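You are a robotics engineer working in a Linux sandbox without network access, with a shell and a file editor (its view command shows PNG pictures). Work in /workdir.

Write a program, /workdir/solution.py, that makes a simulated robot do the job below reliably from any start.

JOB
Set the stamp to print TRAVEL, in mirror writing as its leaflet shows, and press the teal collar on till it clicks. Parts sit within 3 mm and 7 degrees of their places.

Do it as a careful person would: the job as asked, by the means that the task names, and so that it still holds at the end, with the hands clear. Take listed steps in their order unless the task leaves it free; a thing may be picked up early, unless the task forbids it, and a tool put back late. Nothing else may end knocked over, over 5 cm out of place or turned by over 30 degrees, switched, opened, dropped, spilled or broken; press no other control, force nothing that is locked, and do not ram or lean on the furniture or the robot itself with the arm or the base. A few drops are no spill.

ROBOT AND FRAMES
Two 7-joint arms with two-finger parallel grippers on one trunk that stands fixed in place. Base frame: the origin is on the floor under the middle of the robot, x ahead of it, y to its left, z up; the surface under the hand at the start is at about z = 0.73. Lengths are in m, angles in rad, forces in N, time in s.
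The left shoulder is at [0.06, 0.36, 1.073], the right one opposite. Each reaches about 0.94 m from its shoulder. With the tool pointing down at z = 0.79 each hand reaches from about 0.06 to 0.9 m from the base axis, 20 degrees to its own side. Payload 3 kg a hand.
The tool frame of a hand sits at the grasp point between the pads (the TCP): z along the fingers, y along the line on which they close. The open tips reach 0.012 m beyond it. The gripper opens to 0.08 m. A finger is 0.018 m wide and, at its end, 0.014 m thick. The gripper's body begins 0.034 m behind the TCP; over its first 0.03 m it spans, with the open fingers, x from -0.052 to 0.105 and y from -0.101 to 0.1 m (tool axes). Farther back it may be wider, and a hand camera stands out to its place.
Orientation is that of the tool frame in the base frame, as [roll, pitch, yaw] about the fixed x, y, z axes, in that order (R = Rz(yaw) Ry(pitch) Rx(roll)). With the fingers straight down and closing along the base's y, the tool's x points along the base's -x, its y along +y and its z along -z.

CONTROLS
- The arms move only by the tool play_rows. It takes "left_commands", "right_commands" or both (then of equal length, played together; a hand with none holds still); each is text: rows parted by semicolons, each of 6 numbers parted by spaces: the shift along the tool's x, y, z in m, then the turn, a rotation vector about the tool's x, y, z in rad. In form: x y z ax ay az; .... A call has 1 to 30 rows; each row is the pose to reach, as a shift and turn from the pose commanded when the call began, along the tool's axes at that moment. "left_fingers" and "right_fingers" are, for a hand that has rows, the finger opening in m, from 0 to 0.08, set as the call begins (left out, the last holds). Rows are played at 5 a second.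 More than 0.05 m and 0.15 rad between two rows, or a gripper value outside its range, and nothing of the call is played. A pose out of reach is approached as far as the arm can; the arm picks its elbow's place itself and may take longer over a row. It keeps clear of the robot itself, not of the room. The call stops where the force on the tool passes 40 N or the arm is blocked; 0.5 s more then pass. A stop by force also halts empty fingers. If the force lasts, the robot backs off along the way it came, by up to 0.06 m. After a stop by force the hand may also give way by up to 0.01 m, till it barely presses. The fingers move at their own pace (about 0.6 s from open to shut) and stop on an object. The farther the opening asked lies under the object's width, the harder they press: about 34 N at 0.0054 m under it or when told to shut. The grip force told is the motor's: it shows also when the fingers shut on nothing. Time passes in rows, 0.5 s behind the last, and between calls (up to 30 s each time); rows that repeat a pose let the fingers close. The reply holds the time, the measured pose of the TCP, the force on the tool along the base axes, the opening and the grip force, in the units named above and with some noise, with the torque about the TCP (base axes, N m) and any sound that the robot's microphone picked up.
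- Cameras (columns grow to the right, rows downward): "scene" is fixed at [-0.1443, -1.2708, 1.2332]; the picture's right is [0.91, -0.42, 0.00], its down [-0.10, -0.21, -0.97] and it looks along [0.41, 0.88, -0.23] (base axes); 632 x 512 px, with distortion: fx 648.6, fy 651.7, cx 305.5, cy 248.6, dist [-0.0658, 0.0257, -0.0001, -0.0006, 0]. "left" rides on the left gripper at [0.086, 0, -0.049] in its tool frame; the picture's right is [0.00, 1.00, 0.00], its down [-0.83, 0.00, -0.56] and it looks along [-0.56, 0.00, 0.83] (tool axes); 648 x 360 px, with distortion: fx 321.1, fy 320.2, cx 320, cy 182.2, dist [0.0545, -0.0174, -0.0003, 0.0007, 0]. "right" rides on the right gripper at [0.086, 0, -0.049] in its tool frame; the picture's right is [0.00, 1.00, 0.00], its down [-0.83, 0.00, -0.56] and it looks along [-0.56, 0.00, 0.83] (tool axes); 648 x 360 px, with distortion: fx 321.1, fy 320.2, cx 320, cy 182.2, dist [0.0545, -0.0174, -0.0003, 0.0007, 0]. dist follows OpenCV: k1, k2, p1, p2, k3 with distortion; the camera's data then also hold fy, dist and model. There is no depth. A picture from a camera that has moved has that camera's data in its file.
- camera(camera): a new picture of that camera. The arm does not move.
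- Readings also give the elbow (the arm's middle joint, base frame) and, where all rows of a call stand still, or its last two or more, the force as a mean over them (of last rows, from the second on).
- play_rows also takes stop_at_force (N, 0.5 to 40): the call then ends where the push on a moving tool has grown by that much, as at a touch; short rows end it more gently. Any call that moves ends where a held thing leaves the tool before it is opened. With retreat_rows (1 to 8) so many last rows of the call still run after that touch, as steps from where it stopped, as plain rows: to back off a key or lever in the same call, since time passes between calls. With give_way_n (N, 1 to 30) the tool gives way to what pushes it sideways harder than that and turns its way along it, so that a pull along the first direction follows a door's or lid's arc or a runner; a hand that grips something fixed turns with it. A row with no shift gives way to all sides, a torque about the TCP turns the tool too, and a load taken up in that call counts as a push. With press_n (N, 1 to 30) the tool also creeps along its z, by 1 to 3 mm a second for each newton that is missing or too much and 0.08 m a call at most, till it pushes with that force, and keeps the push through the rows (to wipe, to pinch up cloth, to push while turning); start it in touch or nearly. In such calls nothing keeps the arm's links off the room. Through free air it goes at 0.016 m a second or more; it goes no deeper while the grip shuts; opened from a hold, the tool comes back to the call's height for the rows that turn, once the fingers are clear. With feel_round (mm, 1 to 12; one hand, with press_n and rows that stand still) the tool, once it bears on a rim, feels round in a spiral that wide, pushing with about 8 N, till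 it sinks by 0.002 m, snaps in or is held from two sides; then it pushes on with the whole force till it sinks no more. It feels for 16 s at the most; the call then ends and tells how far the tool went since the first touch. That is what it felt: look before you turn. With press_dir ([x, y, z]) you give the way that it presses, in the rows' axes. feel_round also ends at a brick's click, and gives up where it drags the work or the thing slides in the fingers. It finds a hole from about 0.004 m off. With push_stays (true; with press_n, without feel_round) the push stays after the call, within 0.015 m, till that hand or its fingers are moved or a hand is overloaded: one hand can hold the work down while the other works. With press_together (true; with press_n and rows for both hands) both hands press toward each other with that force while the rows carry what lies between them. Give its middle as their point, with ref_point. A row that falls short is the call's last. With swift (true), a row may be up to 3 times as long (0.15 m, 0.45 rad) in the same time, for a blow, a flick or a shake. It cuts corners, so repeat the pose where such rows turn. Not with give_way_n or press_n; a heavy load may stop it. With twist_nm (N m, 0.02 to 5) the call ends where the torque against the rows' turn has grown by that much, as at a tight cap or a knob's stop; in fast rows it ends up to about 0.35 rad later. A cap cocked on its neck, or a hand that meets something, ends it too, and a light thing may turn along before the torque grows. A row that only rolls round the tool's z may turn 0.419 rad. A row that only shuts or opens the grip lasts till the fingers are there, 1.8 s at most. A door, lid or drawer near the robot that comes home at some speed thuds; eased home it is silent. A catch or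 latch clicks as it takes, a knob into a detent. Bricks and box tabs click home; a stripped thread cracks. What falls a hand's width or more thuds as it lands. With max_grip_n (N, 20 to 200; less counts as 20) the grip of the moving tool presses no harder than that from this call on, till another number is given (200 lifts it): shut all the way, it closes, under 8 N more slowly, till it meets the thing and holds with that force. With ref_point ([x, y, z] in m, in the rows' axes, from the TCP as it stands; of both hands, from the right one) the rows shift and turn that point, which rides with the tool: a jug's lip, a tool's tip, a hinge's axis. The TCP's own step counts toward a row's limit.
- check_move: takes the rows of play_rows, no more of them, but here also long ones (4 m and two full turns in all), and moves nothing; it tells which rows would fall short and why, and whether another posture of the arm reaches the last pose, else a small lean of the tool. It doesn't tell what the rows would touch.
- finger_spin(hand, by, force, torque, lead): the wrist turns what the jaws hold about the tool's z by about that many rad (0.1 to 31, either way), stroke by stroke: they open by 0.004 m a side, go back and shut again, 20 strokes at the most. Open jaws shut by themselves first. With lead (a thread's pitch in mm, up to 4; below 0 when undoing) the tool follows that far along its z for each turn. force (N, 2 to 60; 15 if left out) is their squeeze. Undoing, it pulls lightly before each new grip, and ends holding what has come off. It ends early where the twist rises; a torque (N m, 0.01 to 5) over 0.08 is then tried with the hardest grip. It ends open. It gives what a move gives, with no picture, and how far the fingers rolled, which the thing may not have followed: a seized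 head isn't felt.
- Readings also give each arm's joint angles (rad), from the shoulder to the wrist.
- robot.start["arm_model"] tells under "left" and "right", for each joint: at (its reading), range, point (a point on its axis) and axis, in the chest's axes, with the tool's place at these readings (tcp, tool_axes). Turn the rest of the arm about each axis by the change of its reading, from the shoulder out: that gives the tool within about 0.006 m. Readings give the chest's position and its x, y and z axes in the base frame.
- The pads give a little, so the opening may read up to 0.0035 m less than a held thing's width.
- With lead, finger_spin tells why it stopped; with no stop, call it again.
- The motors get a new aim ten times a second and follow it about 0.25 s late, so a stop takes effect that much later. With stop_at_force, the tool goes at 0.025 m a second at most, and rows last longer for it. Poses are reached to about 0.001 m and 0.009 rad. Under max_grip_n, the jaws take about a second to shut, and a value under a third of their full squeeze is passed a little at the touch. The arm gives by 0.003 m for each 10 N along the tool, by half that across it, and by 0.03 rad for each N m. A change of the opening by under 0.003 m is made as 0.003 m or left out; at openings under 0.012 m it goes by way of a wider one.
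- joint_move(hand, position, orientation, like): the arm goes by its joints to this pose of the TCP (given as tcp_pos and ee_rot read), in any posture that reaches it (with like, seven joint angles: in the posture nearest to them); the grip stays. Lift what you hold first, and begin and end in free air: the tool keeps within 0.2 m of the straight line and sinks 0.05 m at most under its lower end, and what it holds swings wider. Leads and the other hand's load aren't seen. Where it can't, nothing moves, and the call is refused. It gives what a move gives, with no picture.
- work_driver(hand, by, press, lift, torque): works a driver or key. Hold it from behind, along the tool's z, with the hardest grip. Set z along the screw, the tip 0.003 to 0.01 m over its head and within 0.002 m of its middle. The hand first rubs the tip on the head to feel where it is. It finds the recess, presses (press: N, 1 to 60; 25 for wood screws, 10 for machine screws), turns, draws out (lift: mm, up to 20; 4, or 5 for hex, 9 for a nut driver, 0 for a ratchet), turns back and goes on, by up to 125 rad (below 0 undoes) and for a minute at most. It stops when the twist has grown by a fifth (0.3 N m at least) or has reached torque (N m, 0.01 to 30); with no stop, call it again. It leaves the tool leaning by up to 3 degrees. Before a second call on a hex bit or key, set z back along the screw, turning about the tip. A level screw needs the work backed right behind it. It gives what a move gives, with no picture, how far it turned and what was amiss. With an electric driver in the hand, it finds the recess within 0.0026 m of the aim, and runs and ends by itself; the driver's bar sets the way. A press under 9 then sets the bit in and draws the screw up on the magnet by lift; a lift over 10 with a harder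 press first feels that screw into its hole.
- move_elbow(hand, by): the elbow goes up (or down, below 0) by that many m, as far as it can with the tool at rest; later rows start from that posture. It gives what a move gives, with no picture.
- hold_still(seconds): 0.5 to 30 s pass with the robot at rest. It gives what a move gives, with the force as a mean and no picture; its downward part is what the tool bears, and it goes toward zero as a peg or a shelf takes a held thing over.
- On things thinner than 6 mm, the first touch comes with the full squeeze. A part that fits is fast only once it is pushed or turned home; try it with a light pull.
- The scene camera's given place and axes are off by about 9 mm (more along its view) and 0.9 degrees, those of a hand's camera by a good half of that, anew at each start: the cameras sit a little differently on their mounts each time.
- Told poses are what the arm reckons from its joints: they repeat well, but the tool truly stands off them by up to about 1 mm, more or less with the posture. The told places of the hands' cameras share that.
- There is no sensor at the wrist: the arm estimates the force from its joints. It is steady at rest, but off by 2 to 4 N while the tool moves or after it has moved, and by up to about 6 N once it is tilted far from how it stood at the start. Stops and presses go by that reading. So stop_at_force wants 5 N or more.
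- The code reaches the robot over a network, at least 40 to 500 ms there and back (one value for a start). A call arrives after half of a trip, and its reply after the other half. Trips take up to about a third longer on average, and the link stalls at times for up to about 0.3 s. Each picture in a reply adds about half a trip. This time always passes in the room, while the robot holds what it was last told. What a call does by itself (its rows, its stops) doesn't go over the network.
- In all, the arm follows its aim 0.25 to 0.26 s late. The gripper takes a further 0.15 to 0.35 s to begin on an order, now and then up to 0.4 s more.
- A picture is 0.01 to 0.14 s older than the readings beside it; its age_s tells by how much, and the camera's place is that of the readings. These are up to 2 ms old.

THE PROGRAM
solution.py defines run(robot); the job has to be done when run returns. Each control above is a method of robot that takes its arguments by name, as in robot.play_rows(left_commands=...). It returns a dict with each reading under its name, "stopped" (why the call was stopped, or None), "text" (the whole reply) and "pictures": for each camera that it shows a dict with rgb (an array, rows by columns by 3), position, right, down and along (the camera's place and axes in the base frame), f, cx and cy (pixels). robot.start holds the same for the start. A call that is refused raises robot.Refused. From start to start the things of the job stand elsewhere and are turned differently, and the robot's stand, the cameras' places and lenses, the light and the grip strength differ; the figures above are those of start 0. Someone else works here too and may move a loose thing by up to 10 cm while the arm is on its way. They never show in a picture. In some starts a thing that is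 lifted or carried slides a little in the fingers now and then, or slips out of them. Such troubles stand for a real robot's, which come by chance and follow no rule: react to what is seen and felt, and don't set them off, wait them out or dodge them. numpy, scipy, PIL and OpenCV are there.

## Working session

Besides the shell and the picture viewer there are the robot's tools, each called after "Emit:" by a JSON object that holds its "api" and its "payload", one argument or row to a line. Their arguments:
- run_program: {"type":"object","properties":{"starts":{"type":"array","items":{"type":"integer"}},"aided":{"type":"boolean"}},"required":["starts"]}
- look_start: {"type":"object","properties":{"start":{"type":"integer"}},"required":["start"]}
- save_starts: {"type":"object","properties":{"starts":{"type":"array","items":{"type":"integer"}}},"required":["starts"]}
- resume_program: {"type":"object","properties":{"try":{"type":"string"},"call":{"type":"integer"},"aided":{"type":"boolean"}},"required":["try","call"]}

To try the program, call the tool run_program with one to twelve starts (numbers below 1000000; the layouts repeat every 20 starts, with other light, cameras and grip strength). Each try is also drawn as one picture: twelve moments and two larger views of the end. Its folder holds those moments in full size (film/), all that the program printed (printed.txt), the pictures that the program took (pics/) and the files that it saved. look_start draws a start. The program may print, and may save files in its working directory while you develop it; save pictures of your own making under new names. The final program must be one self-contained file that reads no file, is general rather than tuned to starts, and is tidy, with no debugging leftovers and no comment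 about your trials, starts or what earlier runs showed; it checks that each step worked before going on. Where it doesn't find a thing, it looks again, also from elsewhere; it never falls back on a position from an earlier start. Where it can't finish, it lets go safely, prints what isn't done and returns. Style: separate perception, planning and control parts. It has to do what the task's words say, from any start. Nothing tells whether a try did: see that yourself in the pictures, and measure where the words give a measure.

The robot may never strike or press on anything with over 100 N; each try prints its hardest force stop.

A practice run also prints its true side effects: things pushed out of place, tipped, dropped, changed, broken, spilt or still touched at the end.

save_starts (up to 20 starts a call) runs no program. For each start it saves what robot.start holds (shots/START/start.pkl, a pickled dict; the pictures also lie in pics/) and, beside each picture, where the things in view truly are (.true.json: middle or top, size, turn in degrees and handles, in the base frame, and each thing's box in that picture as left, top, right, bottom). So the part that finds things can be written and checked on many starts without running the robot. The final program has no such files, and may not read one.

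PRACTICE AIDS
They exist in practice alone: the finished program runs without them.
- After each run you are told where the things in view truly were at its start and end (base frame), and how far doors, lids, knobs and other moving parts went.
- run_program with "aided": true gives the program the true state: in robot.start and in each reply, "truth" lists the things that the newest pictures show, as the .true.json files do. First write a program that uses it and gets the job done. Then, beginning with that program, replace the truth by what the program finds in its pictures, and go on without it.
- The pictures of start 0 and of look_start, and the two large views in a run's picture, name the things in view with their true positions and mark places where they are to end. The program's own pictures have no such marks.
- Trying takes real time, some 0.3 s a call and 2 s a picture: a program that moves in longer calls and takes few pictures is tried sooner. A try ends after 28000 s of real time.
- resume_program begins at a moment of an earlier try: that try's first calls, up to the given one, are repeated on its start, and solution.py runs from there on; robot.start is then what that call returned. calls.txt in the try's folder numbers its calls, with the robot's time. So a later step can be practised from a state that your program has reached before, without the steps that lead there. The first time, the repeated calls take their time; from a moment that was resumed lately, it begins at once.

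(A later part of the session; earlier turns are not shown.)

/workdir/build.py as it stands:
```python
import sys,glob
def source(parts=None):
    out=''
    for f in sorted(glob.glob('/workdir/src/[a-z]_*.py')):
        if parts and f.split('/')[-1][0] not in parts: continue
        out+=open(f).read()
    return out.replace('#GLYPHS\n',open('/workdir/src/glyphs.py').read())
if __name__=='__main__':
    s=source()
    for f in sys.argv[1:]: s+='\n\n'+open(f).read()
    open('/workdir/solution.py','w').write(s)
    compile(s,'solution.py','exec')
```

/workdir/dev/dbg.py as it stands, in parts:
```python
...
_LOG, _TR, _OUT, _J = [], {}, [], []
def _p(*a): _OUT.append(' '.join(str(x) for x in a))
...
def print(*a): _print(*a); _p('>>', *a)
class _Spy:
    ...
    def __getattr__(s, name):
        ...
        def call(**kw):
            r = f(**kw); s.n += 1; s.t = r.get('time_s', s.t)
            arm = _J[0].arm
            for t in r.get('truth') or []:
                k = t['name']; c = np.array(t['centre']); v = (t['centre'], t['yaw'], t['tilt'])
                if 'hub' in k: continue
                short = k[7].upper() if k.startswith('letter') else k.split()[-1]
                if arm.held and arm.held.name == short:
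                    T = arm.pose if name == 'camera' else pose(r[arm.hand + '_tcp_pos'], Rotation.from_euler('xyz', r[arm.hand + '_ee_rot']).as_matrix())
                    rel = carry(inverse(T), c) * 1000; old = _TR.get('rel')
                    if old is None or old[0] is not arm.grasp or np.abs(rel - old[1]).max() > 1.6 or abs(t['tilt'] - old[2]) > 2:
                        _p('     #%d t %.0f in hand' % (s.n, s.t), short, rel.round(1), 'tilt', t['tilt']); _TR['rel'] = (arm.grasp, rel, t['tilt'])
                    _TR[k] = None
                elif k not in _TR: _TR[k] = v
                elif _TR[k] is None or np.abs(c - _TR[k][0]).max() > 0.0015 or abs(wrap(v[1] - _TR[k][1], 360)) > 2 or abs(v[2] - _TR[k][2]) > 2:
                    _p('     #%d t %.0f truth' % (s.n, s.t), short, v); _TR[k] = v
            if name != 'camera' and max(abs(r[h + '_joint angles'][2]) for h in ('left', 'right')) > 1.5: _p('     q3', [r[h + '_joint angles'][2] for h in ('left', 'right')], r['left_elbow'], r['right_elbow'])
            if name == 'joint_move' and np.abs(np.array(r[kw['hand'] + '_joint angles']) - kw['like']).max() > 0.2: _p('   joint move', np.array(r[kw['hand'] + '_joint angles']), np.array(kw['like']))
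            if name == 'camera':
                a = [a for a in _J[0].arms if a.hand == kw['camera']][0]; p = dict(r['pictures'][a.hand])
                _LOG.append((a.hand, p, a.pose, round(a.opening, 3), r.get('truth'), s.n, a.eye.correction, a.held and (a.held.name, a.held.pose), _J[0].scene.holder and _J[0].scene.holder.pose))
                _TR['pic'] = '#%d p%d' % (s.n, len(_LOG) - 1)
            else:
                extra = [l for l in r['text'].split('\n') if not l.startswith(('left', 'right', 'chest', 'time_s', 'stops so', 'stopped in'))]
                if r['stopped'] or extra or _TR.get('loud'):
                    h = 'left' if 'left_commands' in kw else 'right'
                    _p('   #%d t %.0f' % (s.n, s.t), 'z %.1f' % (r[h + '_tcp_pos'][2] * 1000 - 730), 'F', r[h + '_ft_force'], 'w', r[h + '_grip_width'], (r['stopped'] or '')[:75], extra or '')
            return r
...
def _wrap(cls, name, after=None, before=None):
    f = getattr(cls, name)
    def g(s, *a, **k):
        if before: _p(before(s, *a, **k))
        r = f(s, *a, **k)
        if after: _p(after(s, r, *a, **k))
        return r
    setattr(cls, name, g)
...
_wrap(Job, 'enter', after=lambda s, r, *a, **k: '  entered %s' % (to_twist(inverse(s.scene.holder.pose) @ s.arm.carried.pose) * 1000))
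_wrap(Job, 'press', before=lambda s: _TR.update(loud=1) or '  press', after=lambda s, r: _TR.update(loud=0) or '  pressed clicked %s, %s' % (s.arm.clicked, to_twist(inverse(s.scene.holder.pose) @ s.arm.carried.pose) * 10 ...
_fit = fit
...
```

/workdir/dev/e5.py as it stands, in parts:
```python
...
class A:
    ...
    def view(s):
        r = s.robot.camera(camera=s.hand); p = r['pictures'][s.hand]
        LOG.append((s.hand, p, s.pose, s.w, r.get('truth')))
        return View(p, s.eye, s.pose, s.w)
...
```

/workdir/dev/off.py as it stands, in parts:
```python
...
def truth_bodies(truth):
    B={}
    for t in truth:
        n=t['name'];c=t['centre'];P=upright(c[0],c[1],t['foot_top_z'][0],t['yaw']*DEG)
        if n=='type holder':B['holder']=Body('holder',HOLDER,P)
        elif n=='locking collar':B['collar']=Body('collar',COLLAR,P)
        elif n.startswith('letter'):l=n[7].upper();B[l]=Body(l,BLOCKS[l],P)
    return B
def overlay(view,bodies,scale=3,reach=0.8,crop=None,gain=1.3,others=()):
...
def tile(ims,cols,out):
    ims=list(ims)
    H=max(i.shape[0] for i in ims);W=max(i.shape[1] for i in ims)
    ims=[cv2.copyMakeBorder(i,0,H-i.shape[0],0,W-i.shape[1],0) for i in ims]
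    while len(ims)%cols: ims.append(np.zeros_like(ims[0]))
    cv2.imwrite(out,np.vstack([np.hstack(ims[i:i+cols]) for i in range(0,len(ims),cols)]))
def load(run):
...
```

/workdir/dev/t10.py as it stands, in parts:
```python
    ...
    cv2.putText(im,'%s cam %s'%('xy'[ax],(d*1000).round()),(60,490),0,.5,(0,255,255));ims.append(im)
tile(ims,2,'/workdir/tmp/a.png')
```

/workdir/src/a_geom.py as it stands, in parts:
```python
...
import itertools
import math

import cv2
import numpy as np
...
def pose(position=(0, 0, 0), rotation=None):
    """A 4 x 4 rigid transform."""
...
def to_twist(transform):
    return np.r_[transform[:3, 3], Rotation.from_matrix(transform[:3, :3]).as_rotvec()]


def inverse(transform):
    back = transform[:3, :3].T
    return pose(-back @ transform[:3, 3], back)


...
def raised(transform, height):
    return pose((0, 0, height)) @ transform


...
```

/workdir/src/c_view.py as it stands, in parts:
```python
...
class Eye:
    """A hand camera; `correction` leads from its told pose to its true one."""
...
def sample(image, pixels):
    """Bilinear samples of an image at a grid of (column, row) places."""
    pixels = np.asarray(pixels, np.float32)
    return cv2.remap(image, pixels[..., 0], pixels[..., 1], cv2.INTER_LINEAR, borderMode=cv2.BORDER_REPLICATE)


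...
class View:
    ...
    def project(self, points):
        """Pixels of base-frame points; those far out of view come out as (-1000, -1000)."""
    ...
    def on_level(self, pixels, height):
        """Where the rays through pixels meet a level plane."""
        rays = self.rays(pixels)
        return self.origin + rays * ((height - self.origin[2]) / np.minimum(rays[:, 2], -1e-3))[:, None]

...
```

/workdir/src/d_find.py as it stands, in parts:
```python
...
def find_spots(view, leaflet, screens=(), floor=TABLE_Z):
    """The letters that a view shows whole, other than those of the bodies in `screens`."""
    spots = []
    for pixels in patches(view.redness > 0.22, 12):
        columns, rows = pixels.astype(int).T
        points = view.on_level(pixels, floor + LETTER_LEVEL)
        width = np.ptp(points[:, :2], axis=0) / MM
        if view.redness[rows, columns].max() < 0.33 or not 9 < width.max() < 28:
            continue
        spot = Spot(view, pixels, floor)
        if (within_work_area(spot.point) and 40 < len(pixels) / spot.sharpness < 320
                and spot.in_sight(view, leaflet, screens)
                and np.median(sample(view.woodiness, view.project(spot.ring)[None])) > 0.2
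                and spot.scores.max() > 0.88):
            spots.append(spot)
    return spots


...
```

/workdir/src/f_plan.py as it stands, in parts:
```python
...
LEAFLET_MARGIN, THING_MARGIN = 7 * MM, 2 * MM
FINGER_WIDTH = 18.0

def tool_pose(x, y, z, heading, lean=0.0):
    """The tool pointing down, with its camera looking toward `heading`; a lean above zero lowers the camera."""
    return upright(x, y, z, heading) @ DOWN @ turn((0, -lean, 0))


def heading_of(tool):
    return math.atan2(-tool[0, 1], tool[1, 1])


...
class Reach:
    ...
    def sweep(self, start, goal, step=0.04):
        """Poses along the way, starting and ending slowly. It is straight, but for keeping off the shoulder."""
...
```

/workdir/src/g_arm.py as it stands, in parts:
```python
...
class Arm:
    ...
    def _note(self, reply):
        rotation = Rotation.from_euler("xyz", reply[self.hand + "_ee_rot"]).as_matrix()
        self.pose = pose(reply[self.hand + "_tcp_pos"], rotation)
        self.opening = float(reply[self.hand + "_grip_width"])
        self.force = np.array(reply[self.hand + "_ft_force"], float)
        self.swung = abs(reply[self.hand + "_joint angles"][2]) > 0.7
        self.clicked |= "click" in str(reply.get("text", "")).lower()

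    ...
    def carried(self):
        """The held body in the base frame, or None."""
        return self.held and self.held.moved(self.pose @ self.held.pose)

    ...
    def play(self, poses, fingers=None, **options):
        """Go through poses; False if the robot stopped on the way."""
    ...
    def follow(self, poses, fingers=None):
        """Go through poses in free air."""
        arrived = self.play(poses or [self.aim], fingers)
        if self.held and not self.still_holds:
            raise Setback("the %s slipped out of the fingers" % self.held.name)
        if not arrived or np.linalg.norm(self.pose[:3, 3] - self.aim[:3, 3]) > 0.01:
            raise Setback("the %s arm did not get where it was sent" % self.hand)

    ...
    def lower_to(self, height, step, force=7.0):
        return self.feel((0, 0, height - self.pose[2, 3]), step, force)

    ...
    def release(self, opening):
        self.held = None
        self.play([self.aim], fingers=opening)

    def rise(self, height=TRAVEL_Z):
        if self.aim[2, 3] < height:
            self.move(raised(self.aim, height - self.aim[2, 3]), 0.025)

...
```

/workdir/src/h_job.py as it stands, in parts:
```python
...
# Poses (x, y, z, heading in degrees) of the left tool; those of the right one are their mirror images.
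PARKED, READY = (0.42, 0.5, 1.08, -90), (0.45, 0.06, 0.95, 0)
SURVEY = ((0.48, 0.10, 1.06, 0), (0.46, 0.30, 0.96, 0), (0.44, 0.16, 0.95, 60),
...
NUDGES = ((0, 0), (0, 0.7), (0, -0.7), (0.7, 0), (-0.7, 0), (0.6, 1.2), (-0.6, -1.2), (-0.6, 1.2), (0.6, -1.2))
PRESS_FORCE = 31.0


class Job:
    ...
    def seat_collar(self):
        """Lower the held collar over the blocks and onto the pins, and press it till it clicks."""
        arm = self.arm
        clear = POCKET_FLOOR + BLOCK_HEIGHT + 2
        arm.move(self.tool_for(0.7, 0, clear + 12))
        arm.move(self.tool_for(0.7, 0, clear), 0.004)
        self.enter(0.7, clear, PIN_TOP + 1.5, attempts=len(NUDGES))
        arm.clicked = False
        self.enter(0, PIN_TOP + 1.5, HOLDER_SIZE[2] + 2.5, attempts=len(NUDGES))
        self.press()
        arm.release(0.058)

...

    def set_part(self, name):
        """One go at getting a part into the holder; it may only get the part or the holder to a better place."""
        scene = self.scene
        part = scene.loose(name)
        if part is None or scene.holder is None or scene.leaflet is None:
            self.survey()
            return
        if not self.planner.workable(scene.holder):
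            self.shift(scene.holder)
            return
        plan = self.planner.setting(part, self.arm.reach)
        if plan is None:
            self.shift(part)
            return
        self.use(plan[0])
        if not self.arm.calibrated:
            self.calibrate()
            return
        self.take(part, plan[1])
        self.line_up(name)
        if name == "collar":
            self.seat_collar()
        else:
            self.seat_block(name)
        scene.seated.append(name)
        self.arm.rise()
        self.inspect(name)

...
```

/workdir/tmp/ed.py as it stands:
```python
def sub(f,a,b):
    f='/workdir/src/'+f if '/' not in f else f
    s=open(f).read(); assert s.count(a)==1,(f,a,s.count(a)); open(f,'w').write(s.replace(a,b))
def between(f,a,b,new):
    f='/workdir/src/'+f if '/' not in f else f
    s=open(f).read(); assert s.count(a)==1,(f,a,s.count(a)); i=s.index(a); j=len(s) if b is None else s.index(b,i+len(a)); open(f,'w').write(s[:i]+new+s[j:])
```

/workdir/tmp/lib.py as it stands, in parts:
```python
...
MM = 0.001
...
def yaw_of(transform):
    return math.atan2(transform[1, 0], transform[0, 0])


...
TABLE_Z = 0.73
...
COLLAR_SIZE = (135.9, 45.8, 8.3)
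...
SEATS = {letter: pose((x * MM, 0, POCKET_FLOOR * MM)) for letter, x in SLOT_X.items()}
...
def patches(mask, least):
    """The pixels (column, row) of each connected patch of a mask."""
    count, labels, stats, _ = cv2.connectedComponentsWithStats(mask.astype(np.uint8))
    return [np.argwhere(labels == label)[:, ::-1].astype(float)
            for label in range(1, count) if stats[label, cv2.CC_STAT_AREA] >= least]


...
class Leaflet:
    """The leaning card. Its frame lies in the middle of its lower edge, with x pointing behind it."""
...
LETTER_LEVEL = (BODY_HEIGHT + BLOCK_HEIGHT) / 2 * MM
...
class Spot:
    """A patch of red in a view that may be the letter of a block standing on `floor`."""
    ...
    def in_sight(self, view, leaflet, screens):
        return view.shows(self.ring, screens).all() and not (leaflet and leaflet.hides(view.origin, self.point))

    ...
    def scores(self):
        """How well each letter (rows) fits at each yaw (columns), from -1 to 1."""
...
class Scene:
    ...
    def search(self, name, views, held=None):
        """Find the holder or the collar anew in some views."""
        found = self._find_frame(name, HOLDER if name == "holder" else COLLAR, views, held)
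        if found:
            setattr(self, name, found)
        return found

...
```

```bash
cd /workdir; sed '/== collar/,$d' runs/013_start120/trace.txt | cut -c1-200 | head -90; python3 - <<'E'
import pickle
L=pickle.load(open('/workdir/runs/013_start120/log.pkl','rb'))
for t in L[-1][4]: print(t)
E
```

```text
== T #1 t 5
 survey S(0.5017 0.3150 0.0 yaw -85.0) V(0.3723 -0.1184 0.0 yaw 55.0) E(0.4774 0.1938 0.0 yaw -20.0) R(0.5115 -0.0961 0.0 yaw -90.0) T(0.5052 0.2611 0.0 yaw -155.0) O(0.5517 -0.2398 0.0 yaw 85.0) A(0.
== T #28 t 61
 calibrate left
    fit #34 p12 m 0.68 holder 0.82 0.83 n474 [ 0.   0.1 -0.6 -0.2 -0.3 -3.5]
    fit #36 p13 m 0.83 holder 0.84 0.99 n457 [ 0.2 -0.  -0.4  0.1 -0.1 -4.2]
    fit #38 p14 m 0.68 holder 0.90 0.76 n474 [ 0.1  0.1 -0.3 -0.6 -0.5  5.1]
    fit #40 p15 m 0.57 holder 0.79 0.73 n459 [ 0.1 -0.2 -0.3  0.1  2.3 -0.2]
    fit #40 p15 m 0.72 holder 0.84 0.86 n1864 [-0.1  0.1 -0.1 -0.5  1.  -2.1]
    fit #40 p15 m 0.62 holder 0.81 0.76 n474 [-0.1  0.1 -0.2  0.1 -0.4  1.4]
    fit #40 p15 m 0.85 holder 0.86 0.99 n456 [ 0.   0.   0.1  0.2  1.1 -2.2]
    fit #40 p15 m 0.88 holder 0.95 0.93 n474 [ 0.1  0.1 -0.  -0.9 -0.6  1.7]
    fit #40 p15 m 0.69 holder 0.81 0.85 n459 [ 0.1 -0.1  0.1 -0.1  0.9  1. ]
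  eye [  1.93   0.16 -11.15  -0.49  -7.71   3.81]
== T #40 t 126
 take left T (0.5065 0.2604 0.0 yaw -155.0) heading -0 cost 0.0
     #41 t 133 truth T ([0.561, 0.297, 0.744], -158.0, 0)
>> Again, as the T does not stand as it seemed to.
== T #43 t 137
 take left T (0.5612 0.2968 0.0 yaw -160.0) heading 90 cost 0.0
 look round T
>> Again, as the T does not stand as it seemed to.
== T #53 t 160
 take left T (0.5612 0.2973 0.0 yaw -155.0) heading 90 cost 0.0
 look round T
>> Again, as the T does not stand as it seemed to.
== T #64 t 187
 take left T (0.5610 0.2968 0.0 yaw -155.0) heading 90 cost 0.0
    fit #67 p27 m 0.93 T 0.93 1.00 n194 [  0.1  -0.6   0.   -0.2   0.1 -52.5]
  width 0.0163
 put down (0.5010 0.2518 0.0 yaw -155.0)
     #71 t 202 in hand T [-0.1 -0.3  9.6] tilt 0
   #73 t 208 z 23.7 F [-0.7, 0.5, 0.8] w 0.0163 stopped in row 10 (left hand): the force on the tool changed by as much as  
     #74 t 209 truth T ([0.502, 0.252, 0.744], -155.0, 0)
 look round T
     q3 [1.621, -0.012] [0.1161, 0.2668, 1.381] [-0.017, -0.3329, 1.389]
== T #84 t 229
   joint move [ 0.36  0.01  0.29  2.4  -0.01  0.74  0.66] [0.66 0.01 0.   2.4  0.   0.73 0.66]
 take left T (0.5019 0.2516 0.0 yaw -155.0) heading -0 cost 0.0
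    fit #89 p33 m 0.95 T 0.97 0.97 n184 [ 0.  -0.3  0.1 -0.3 -0.1 -4.9]
  width 0.0215
     #93 t 257 in hand T [-1.1  0.3  9.5] tilt 0
    fit #95 p34 m 0.84 holder 0.90 0.93 n294 [ 0.1  0.2  0.2 -0.2  0.4 -1.7]
    fit #95 p34 m 0.51 T 0.76 0.68 n115 [-0.   0.1  0.2 -2.8 30.   0.5]
  entered [40.29  0.05 21.95 -1.59  2.   -2.79]
   #103 t 275 z 35.7 F [-1.8, 0.3, 0.6] w 0.0215 stopped in row 9 (left hand): the force on the tool changed by as much as w 
  entered [40.49  0.1  11.75 -1.59  2.   -2.79]
     #105 t 277 truth T ([0.388, 0.343, 0.756], 78.0, 0)
    fit #108 p35 m 0.56 holder 0.82 0.82 n389 [-0.2  0.3  0.2 -0.2  0.2  1.1] | T 0.98
    fit #108 p35 m 0.43 T 0.66 0.64 n200 [-0.   0.3  0.  -0.1  0.1 -1.1]
== R #108 t 280
   joint move [ 1.26  0.02 -0.61  2.4   0.02  0.73  0.64] [0.66 0.01 0.   2.4  0.   0.73 0.66]
 take left R (0.5115 -0.0961 0.0 yaw -90.0) heading 90 cost 0.0
    fit #112 p36 m 0.85 R 0.92 0.92 n200 [ 0.3  0.1  0.  -0.  -0.  11.1]
  width 0.0159
 put down (0.4965 -0.1261 0.0 yaw -90.0)
     #116 t 298 in hand R [0.3 0.3 9.9] tilt 0
   #118 t 303 z 24.1 F [0.1, 0.0, 0.2] w 0.0159 stopped in row 10 (left hand): the force on the tool changed by as much as  
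     #119 t 304 truth R ([0.497, -0.127, 0.744], -90.0, 0)
== R #121 t 306
 take left R (0.4971 -0.1262 0.0 yaw -90.0) heading -0 cost 0.0
    fit #123 p38 m 0.56 R 0.86 0.65 n179 [ 0.3  0.1  0.  -0.1  0.1  9.2]
  width 0.0215
     #127 t 322 in hand R [-2.7  0.5 10.5] tilt 1
    fit #129 p39 m 0.81 holder 0.87 0.93 n301 [-0.2 -0.   0.2 -0.   0.3  1. ] | T 0.00
    fit #129 p39 m 0.46 R 0.75 0.61 n97 [-0.2  0.2  0.8 -2.5 20.2 -0.4]
  entered [24.13  0.65 21.53  1.59  0.    1.12]
  entered [23.37  0.39 12.43  1.59  0.    1.12]
     #137 t 337 truth R ([0.384, 0.327, 0.756], 78.0, 0)
    fit #140 p40 m 0.58 holder 0.83 0.79 n367 [ 0.2 -0.1  0.3  0.1 -0.6 -2.2] | T 0.97 | R 0.98
    fit #140 p40 m 0.51 T 0.80 1.00 n146 [ 0.2  0.2  0.1 -0.2  0.1 -0.5] | R 0.98
== A #140 t 341
     q3 [-1.545, -0.016] [0.0449, 0.196, 1.355] [-0.017, -0.3329, 1.389]
 take left A (0.4819 -0.0346 0.0 yaw 140.0) heading 180 cost 0.0
    fit #144 p41 m 0.90 A 0.93 0.97 n187 [-0.4  0.4  0.  -0.1  0.1 15.2]
  width 0.0215
     #148 t 362 in hand A [ 0.7  0.2 11. ] tilt 0
    fit #149 p42 m 0.70 holder 0.79 0.86 n228 [ 0.1 -0.1 -0.1 -0.   0.4 -2.5] | T 0.96 | R 0.81
    fit #149 p42 m 0.93 A 0.96 0.97 n116 [-0.  -0.2 -0.3  2.9 -8.6 -0.2]
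  entered [ 6.84  0.25 21.89 -5.59 -0.02  6.21]
  entered [ 6.59  0.2  12.39  3.59 -0.01 -2.79]
     #161 t 378 truth A ([0.381, 0.31, 0.756], 78.0, 0)
    fit #164 p43 m 0.75 holder 0.85 0.89 n367 [-0.4  0.1  0.1 -0.   1.3  2.5] | T 1.00 | R 0.91 | A 0.90
    fit #164 p43 m 0.74 T 0.72 1.00 n89 [-0.6 -0.1  0.2 -0.2 -0.3  0.2] | R 0.93 | A 0.92
== V #164 t 381
 take left V (0.3714 -0.1185 0.0 yaw 55.0) heading 180 cost 0.0
    fit #166 p44 m 0.93 V 0.97 0.96 n189 [  0.4  -0.4   0.1   0.2  -0.1 -30.1]
  width 0.0215
     #170 t 395 in hand V [ 0.4  0.  10. ] tilt 0
    fit #171 p45 m 0.71 holder 0.83 0.98 n215 [ 0.3  0.  -0.2 -0.   0.8 -2.9] | T 1.00 | R 0.91 | A 0.90
{'name': 'type holder', 'centre': [0.379, 0.302, 0.743], 'size': [0.136, 0.048, 0.027], 'yaw': 77.0, 'tilt': 0, 'foot_top_z': [0.73, 0.757]}
{'name': 'letter l block', 'centre': [0.369, 0.261, 0.756], 'size': [0.015, 0.028, 0.028], 'yaw': 77.0, 'tilt': 0, 'foot_top_z': [0.742, 0.77]}
{'name': 'letter e block', 'centre': [0.373, 0.276, 0.756], 'size': [0.015, 0.028, 0.028], 'yaw': 77.0, 'tilt': 0, 'foot_top_z': [0.742, 0.77]}
{'name': 'letter v block', 'centre': [0.376, 0.293, 0.756], 'size': [0.018, 0.028, 0.028], 'yaw': 77.0, 'tilt': 0, 'foot_top_z': [0.742, 0.77]}
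{'name': 'letter a block', 'centre': [0.38, 0.31, 0.756], 'size': [0.018, 0.028, 0.028], 'yaw': 77.0, 'tilt': 0, 'foot_top_z': [0.742, 0.77]}
{'name': 'letter r block', 'centre': [0.384, 0.327, 0.756], 'size': [0.016, 0.028, 0.028], 'yaw': 77.0, 'tilt': 0, 'foot_top_z': [0.742, 0.77]}
{'name': 'letter t block', 'centre': [0.388, 0.343, 0.756], 'size': [0.017, 0.028, 0.028], 'yaw': 77.0, 'tilt': 0, 'foot_top_z': [0.742, 0.77]}
{'name': 'locking collar', 'centre': [0.379, 0.302, 0.755], 'size': [0.136, 0.046, 0.009], 'yaw': -103.0, 'tilt': 0, 'foot_top_z': [0.75, 0.759]}
{'name': 'letter s block', 'centre': [0.502, 0.315, 0.744], 'size': [0.016, 0.028, 0.028], 'yaw': -85.0, 'tilt': 0, 'foot_top_z': [0.73, 0.758]}
{'name': 'tape hub', 'centre': [0.4, -0.403, 0.757], 'size': [0.038, 0.038, 0.03], 'yaw': -90.0, 'tilt': 0, 'foot_top_z': [0.743, 0.772]}
{'name': 'hub block', 'centre': [0.442, -0.445, 0.739], 'size': [0.144, 0.144, 0.018], 'yaw': -90.0, 'tilt': 0, 'foot_top_z': [0.73, 0.748]}
{'name': 'stamp leaflet', 'centre': [0.683, 0.057, 0.863], 'size': [0.42, 0.193, 0.265], 'yaw': -89.0, 'tilt': 0, 'foot_top_z': [0.73, 0.995]}
{'name': 'letter o block', 'centre': [0.552, -0.24, 0.744], 'size': [0.018, 0.028, 0.028], 'yaw': -96.0, 'tilt': 0, 'foot_top_z': [0.73, 0.758]}
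```

View /workdir/runs/013_start120/film.png

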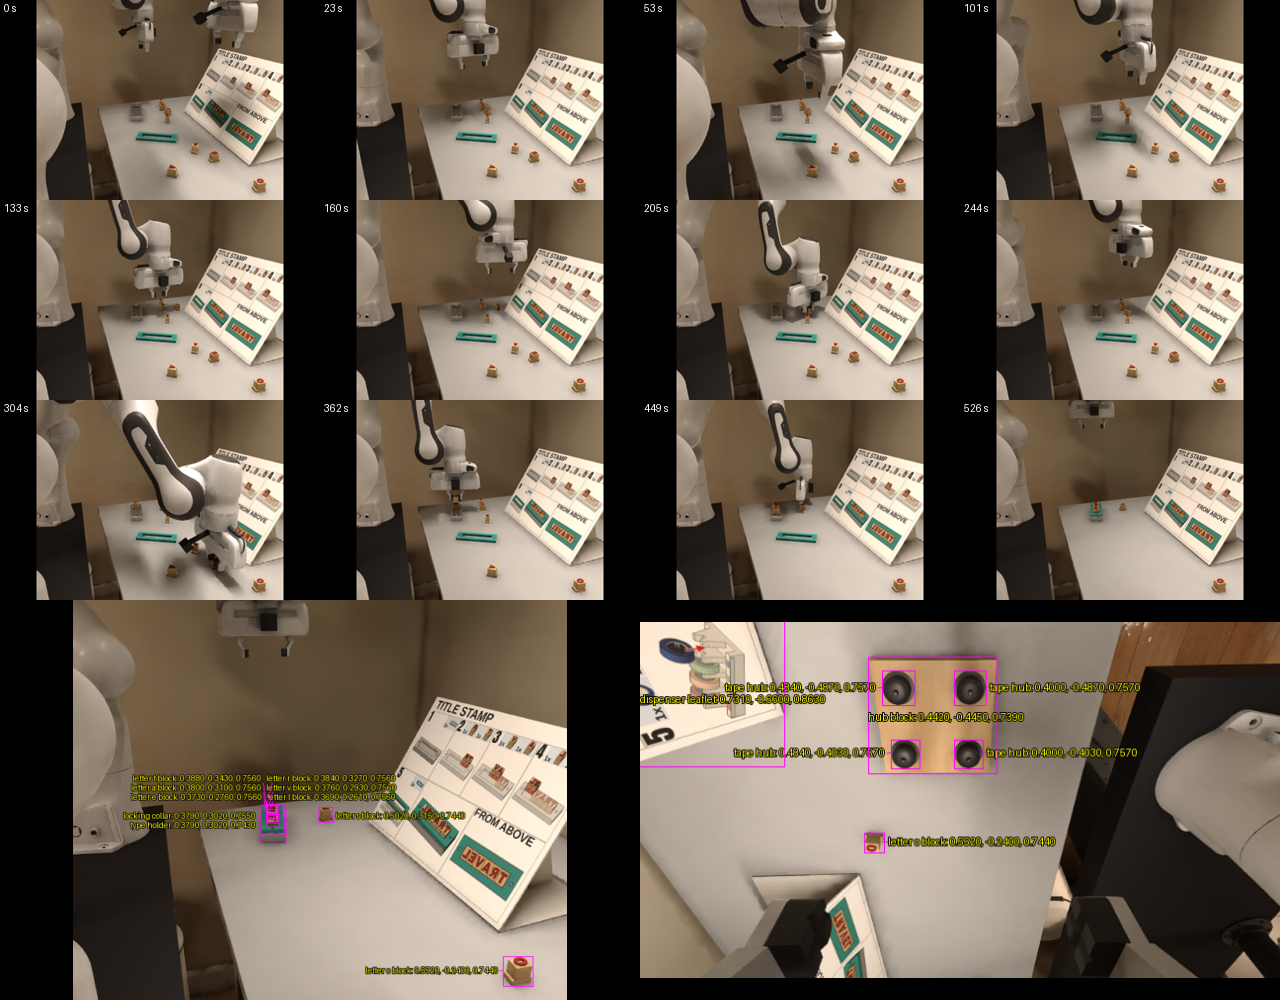

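```bash
cd /workdir && cat > tmp/x.py <<'E'
import sys; sys.path.insert(0,'/workdir/dev')
from off import *
V,B,leaf,eyes,L=load('runs/013_start120')
lf=Leaflet(*leaf[:2,3],yaw_of(leaf))
ims=[]
for i in (17,22,27,28):
    e=L[i];v=V[i];v.eye=Eye();v.eye.correction=e[6]
    T=truth_bodies(e[4])['T']
    for pixels in patches(v.redness>0.22,12):
        s=Spot(v,pixels,TABLE_Z)
        if np.linalg.norm(s.point-T.middle)>0.03: continue
        c,r=pixels.astype(int).T
        w=np.ptp(v.on_level(pixels,TABLE_Z+LETTER_LEVEL)[:,:2],axis=0)/MM
        print(i,len(pixels),v.redness[r,c].max(),w,len(pixels)/s.sharpness,s.sharpness,s.in_sight(v,lf,[]),np.median(sample(v.woodiness,v.project(s.ring)[None])),s.scores.max(1))
    ims.append(overlay(v,[T],scale=2,crop=(T.middle,400,300),gain=1.6))
    m=cv2.resize(np.clip(v.redness*400,0,255).astype('u1'),None,fx=2,fy=2);c=(v.project(T.middle)*2).astype(int)
    ims.append(cv2.cvtColor(m[max(0,c[1]-150):c[1]+150,c[0]-200:c[0]+200][::-1,::-1],cv2.COLOR_GRAY2BGR))
tile(ims,4,'tmp/a.png')
E
python3 tmp/x.py
```

```text
17 365 1.119555 [13.13 17.4 ] 109.59489694956488 3.3304470386789222 True 0.19767573 [0.98 0.72 0.79 0.75 0.68 0.9  0.51 0.75]
22 353 0.9299929 [12.56 17.22] 106.50694959840835 3.314337715341678 True 0.19663605 [0.98 0.71 0.79 0.75 0.67 0.9  0.51 0.75]
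27 355 0.94495726 [12.96 17.56] 106.34449512942233 3.33820758251719 True 0.20393157 [0.98 0.71 0.79 0.76 0.66 0.89 0.51 0.74]
28 357 1.1658499 [13.19 17.12] 107.2364337700976 3.329092431079593 True 0.19206047 [0.98 0.73 0.81 0.77 0.7  0.92 0.53 0.76]
```

View /workdir/tmp/a.png

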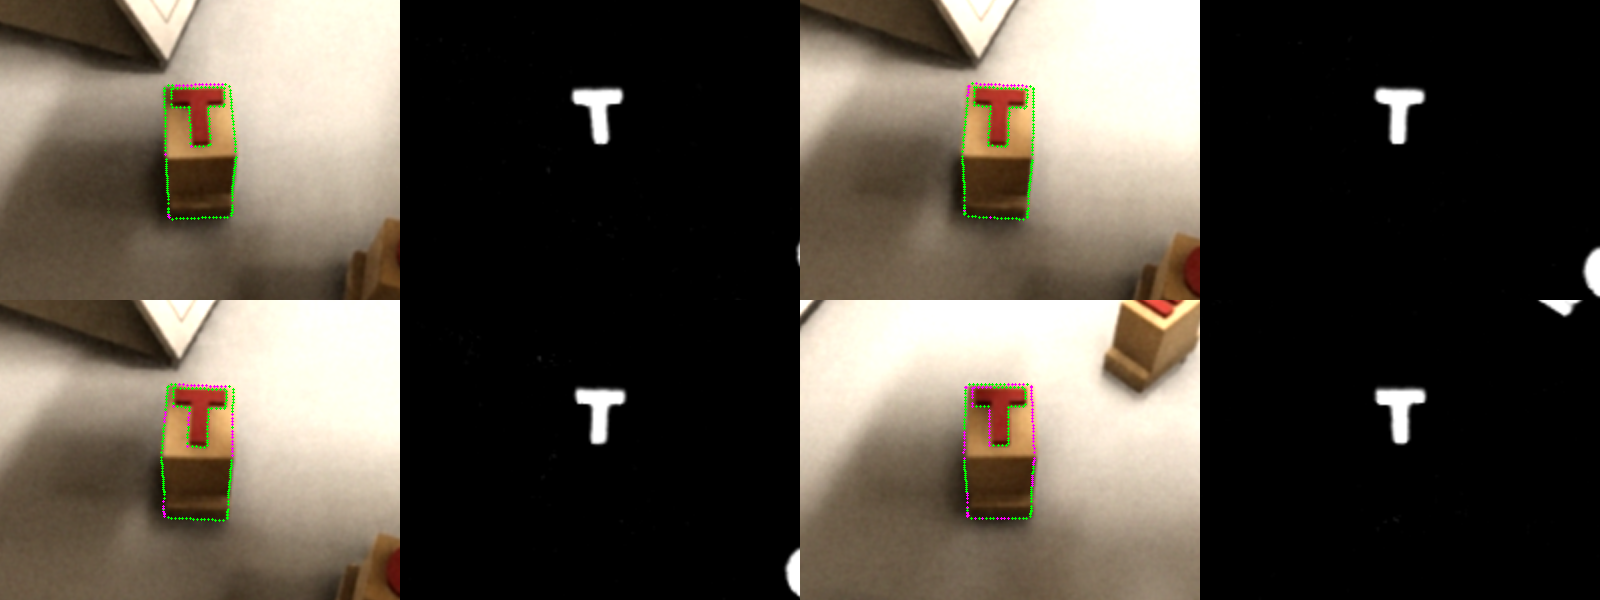

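```bash
cd /workdir && python3 - <<'E'
import sys; sys.path.insert(0,'/workdir/tmp')
from ed import *
sub('d_find.py','np.median(sample(view.woodiness, view.project(spot.ring)[None])) > 0.2','np.percentile(sample(view.woodiness, view.project(spot.ring)[None]), 80) > 0.3')
f='g_arm.py'
sub(f,'''self.clicked |= "click" in str(reply.get("text", "")).lower()''','''self.clicked |= re.search(r"heard.*(click|snap)", reply.get("text", "")) is not None''')
sub(f,'''["_joint angles"][2]) > 0.7''' if 0 else '''> 0.7
''','''> 0.9
''')
sub('a_geom.py','import math\n','import math\nimport re\n')
f='h_job.py'
sub(f,'(0.45, 0.06, 0.95, 0)','(0.46, -0.02, 0.93, 0)')
between(f,'''        self.press()
        arm.release(0.058)''','''    def set_part(self, name):''','''        self.press(24.0)
        arm.release(0.058)
        if not arm.clicked:
            self.press_with_tips()

    def press_with_tips(self):
        """Press on the collar's two bars, with a fingertip on each side of the blocks."""
        arm = self.arm
        arm.rise()
        top = self.scene.holder.pose @ SEATS["collar"] @ pose((0, 0, COLLAR_SIZE[2] * MM + FINGERTIP))
        target = tool_pose(*top[:3, 3], heading_of(arm.aim))
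        arm.follow(arm.reach.sweep(arm.aim, raised(target, 0.025)), 0.028)
        arm.lower_to(target[2, 3], 1.5 * MM)
        self.press(34.0)

    def press(self, limit):
        """Push down till the collar has clicked, or with that force at most, and ease off again."""
        arm = self.arm
        for _ in range(30):
            if arm.clicked or arm.force[2] > limit or not arm.play([raised(arm.aim, -MM)]):
                break
        if arm.clicked:
            arm.play([raised(arm.aim, -MM)])
        arm.play([raised(arm.aim, max(0.0, arm.pose[2, 3] - arm.aim[2, 3]))])

''')
sub(f,'PRESS_FORCE = 31.0\n','')
sub('f_plan.py','FINGER_WIDTH = 18.0','FINGER_WIDTH, FINGERTIP = 18.0, 12 * MM')
f='/workdir/dev/dbg.py'
sub(f,"_wrap(Job, 'press', before=lambda s: _TR.update(loud=1) or '  press', after=lambda s, r: _TR.update(loud=0) or '  pressed clicked %s, %s' % (s.arm.clicked, to_twist(inverse(s.scene.holder.pose) @ s.arm.carried.pose) * 1000))",
"_wrap(Job, 'press', before=lambda s, l: _TR.update(loud=1) or '  press', after=lambda s, r, l: _TR.update(loud=0) or '  pressed clicked %s' % s.arm.clicked)")
sub(f,"> 1.5: _p('     q3'","> 2.0: _p('     q3'")
E
python3 build.py dev/dbg.py
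```

```text
(no output)
```

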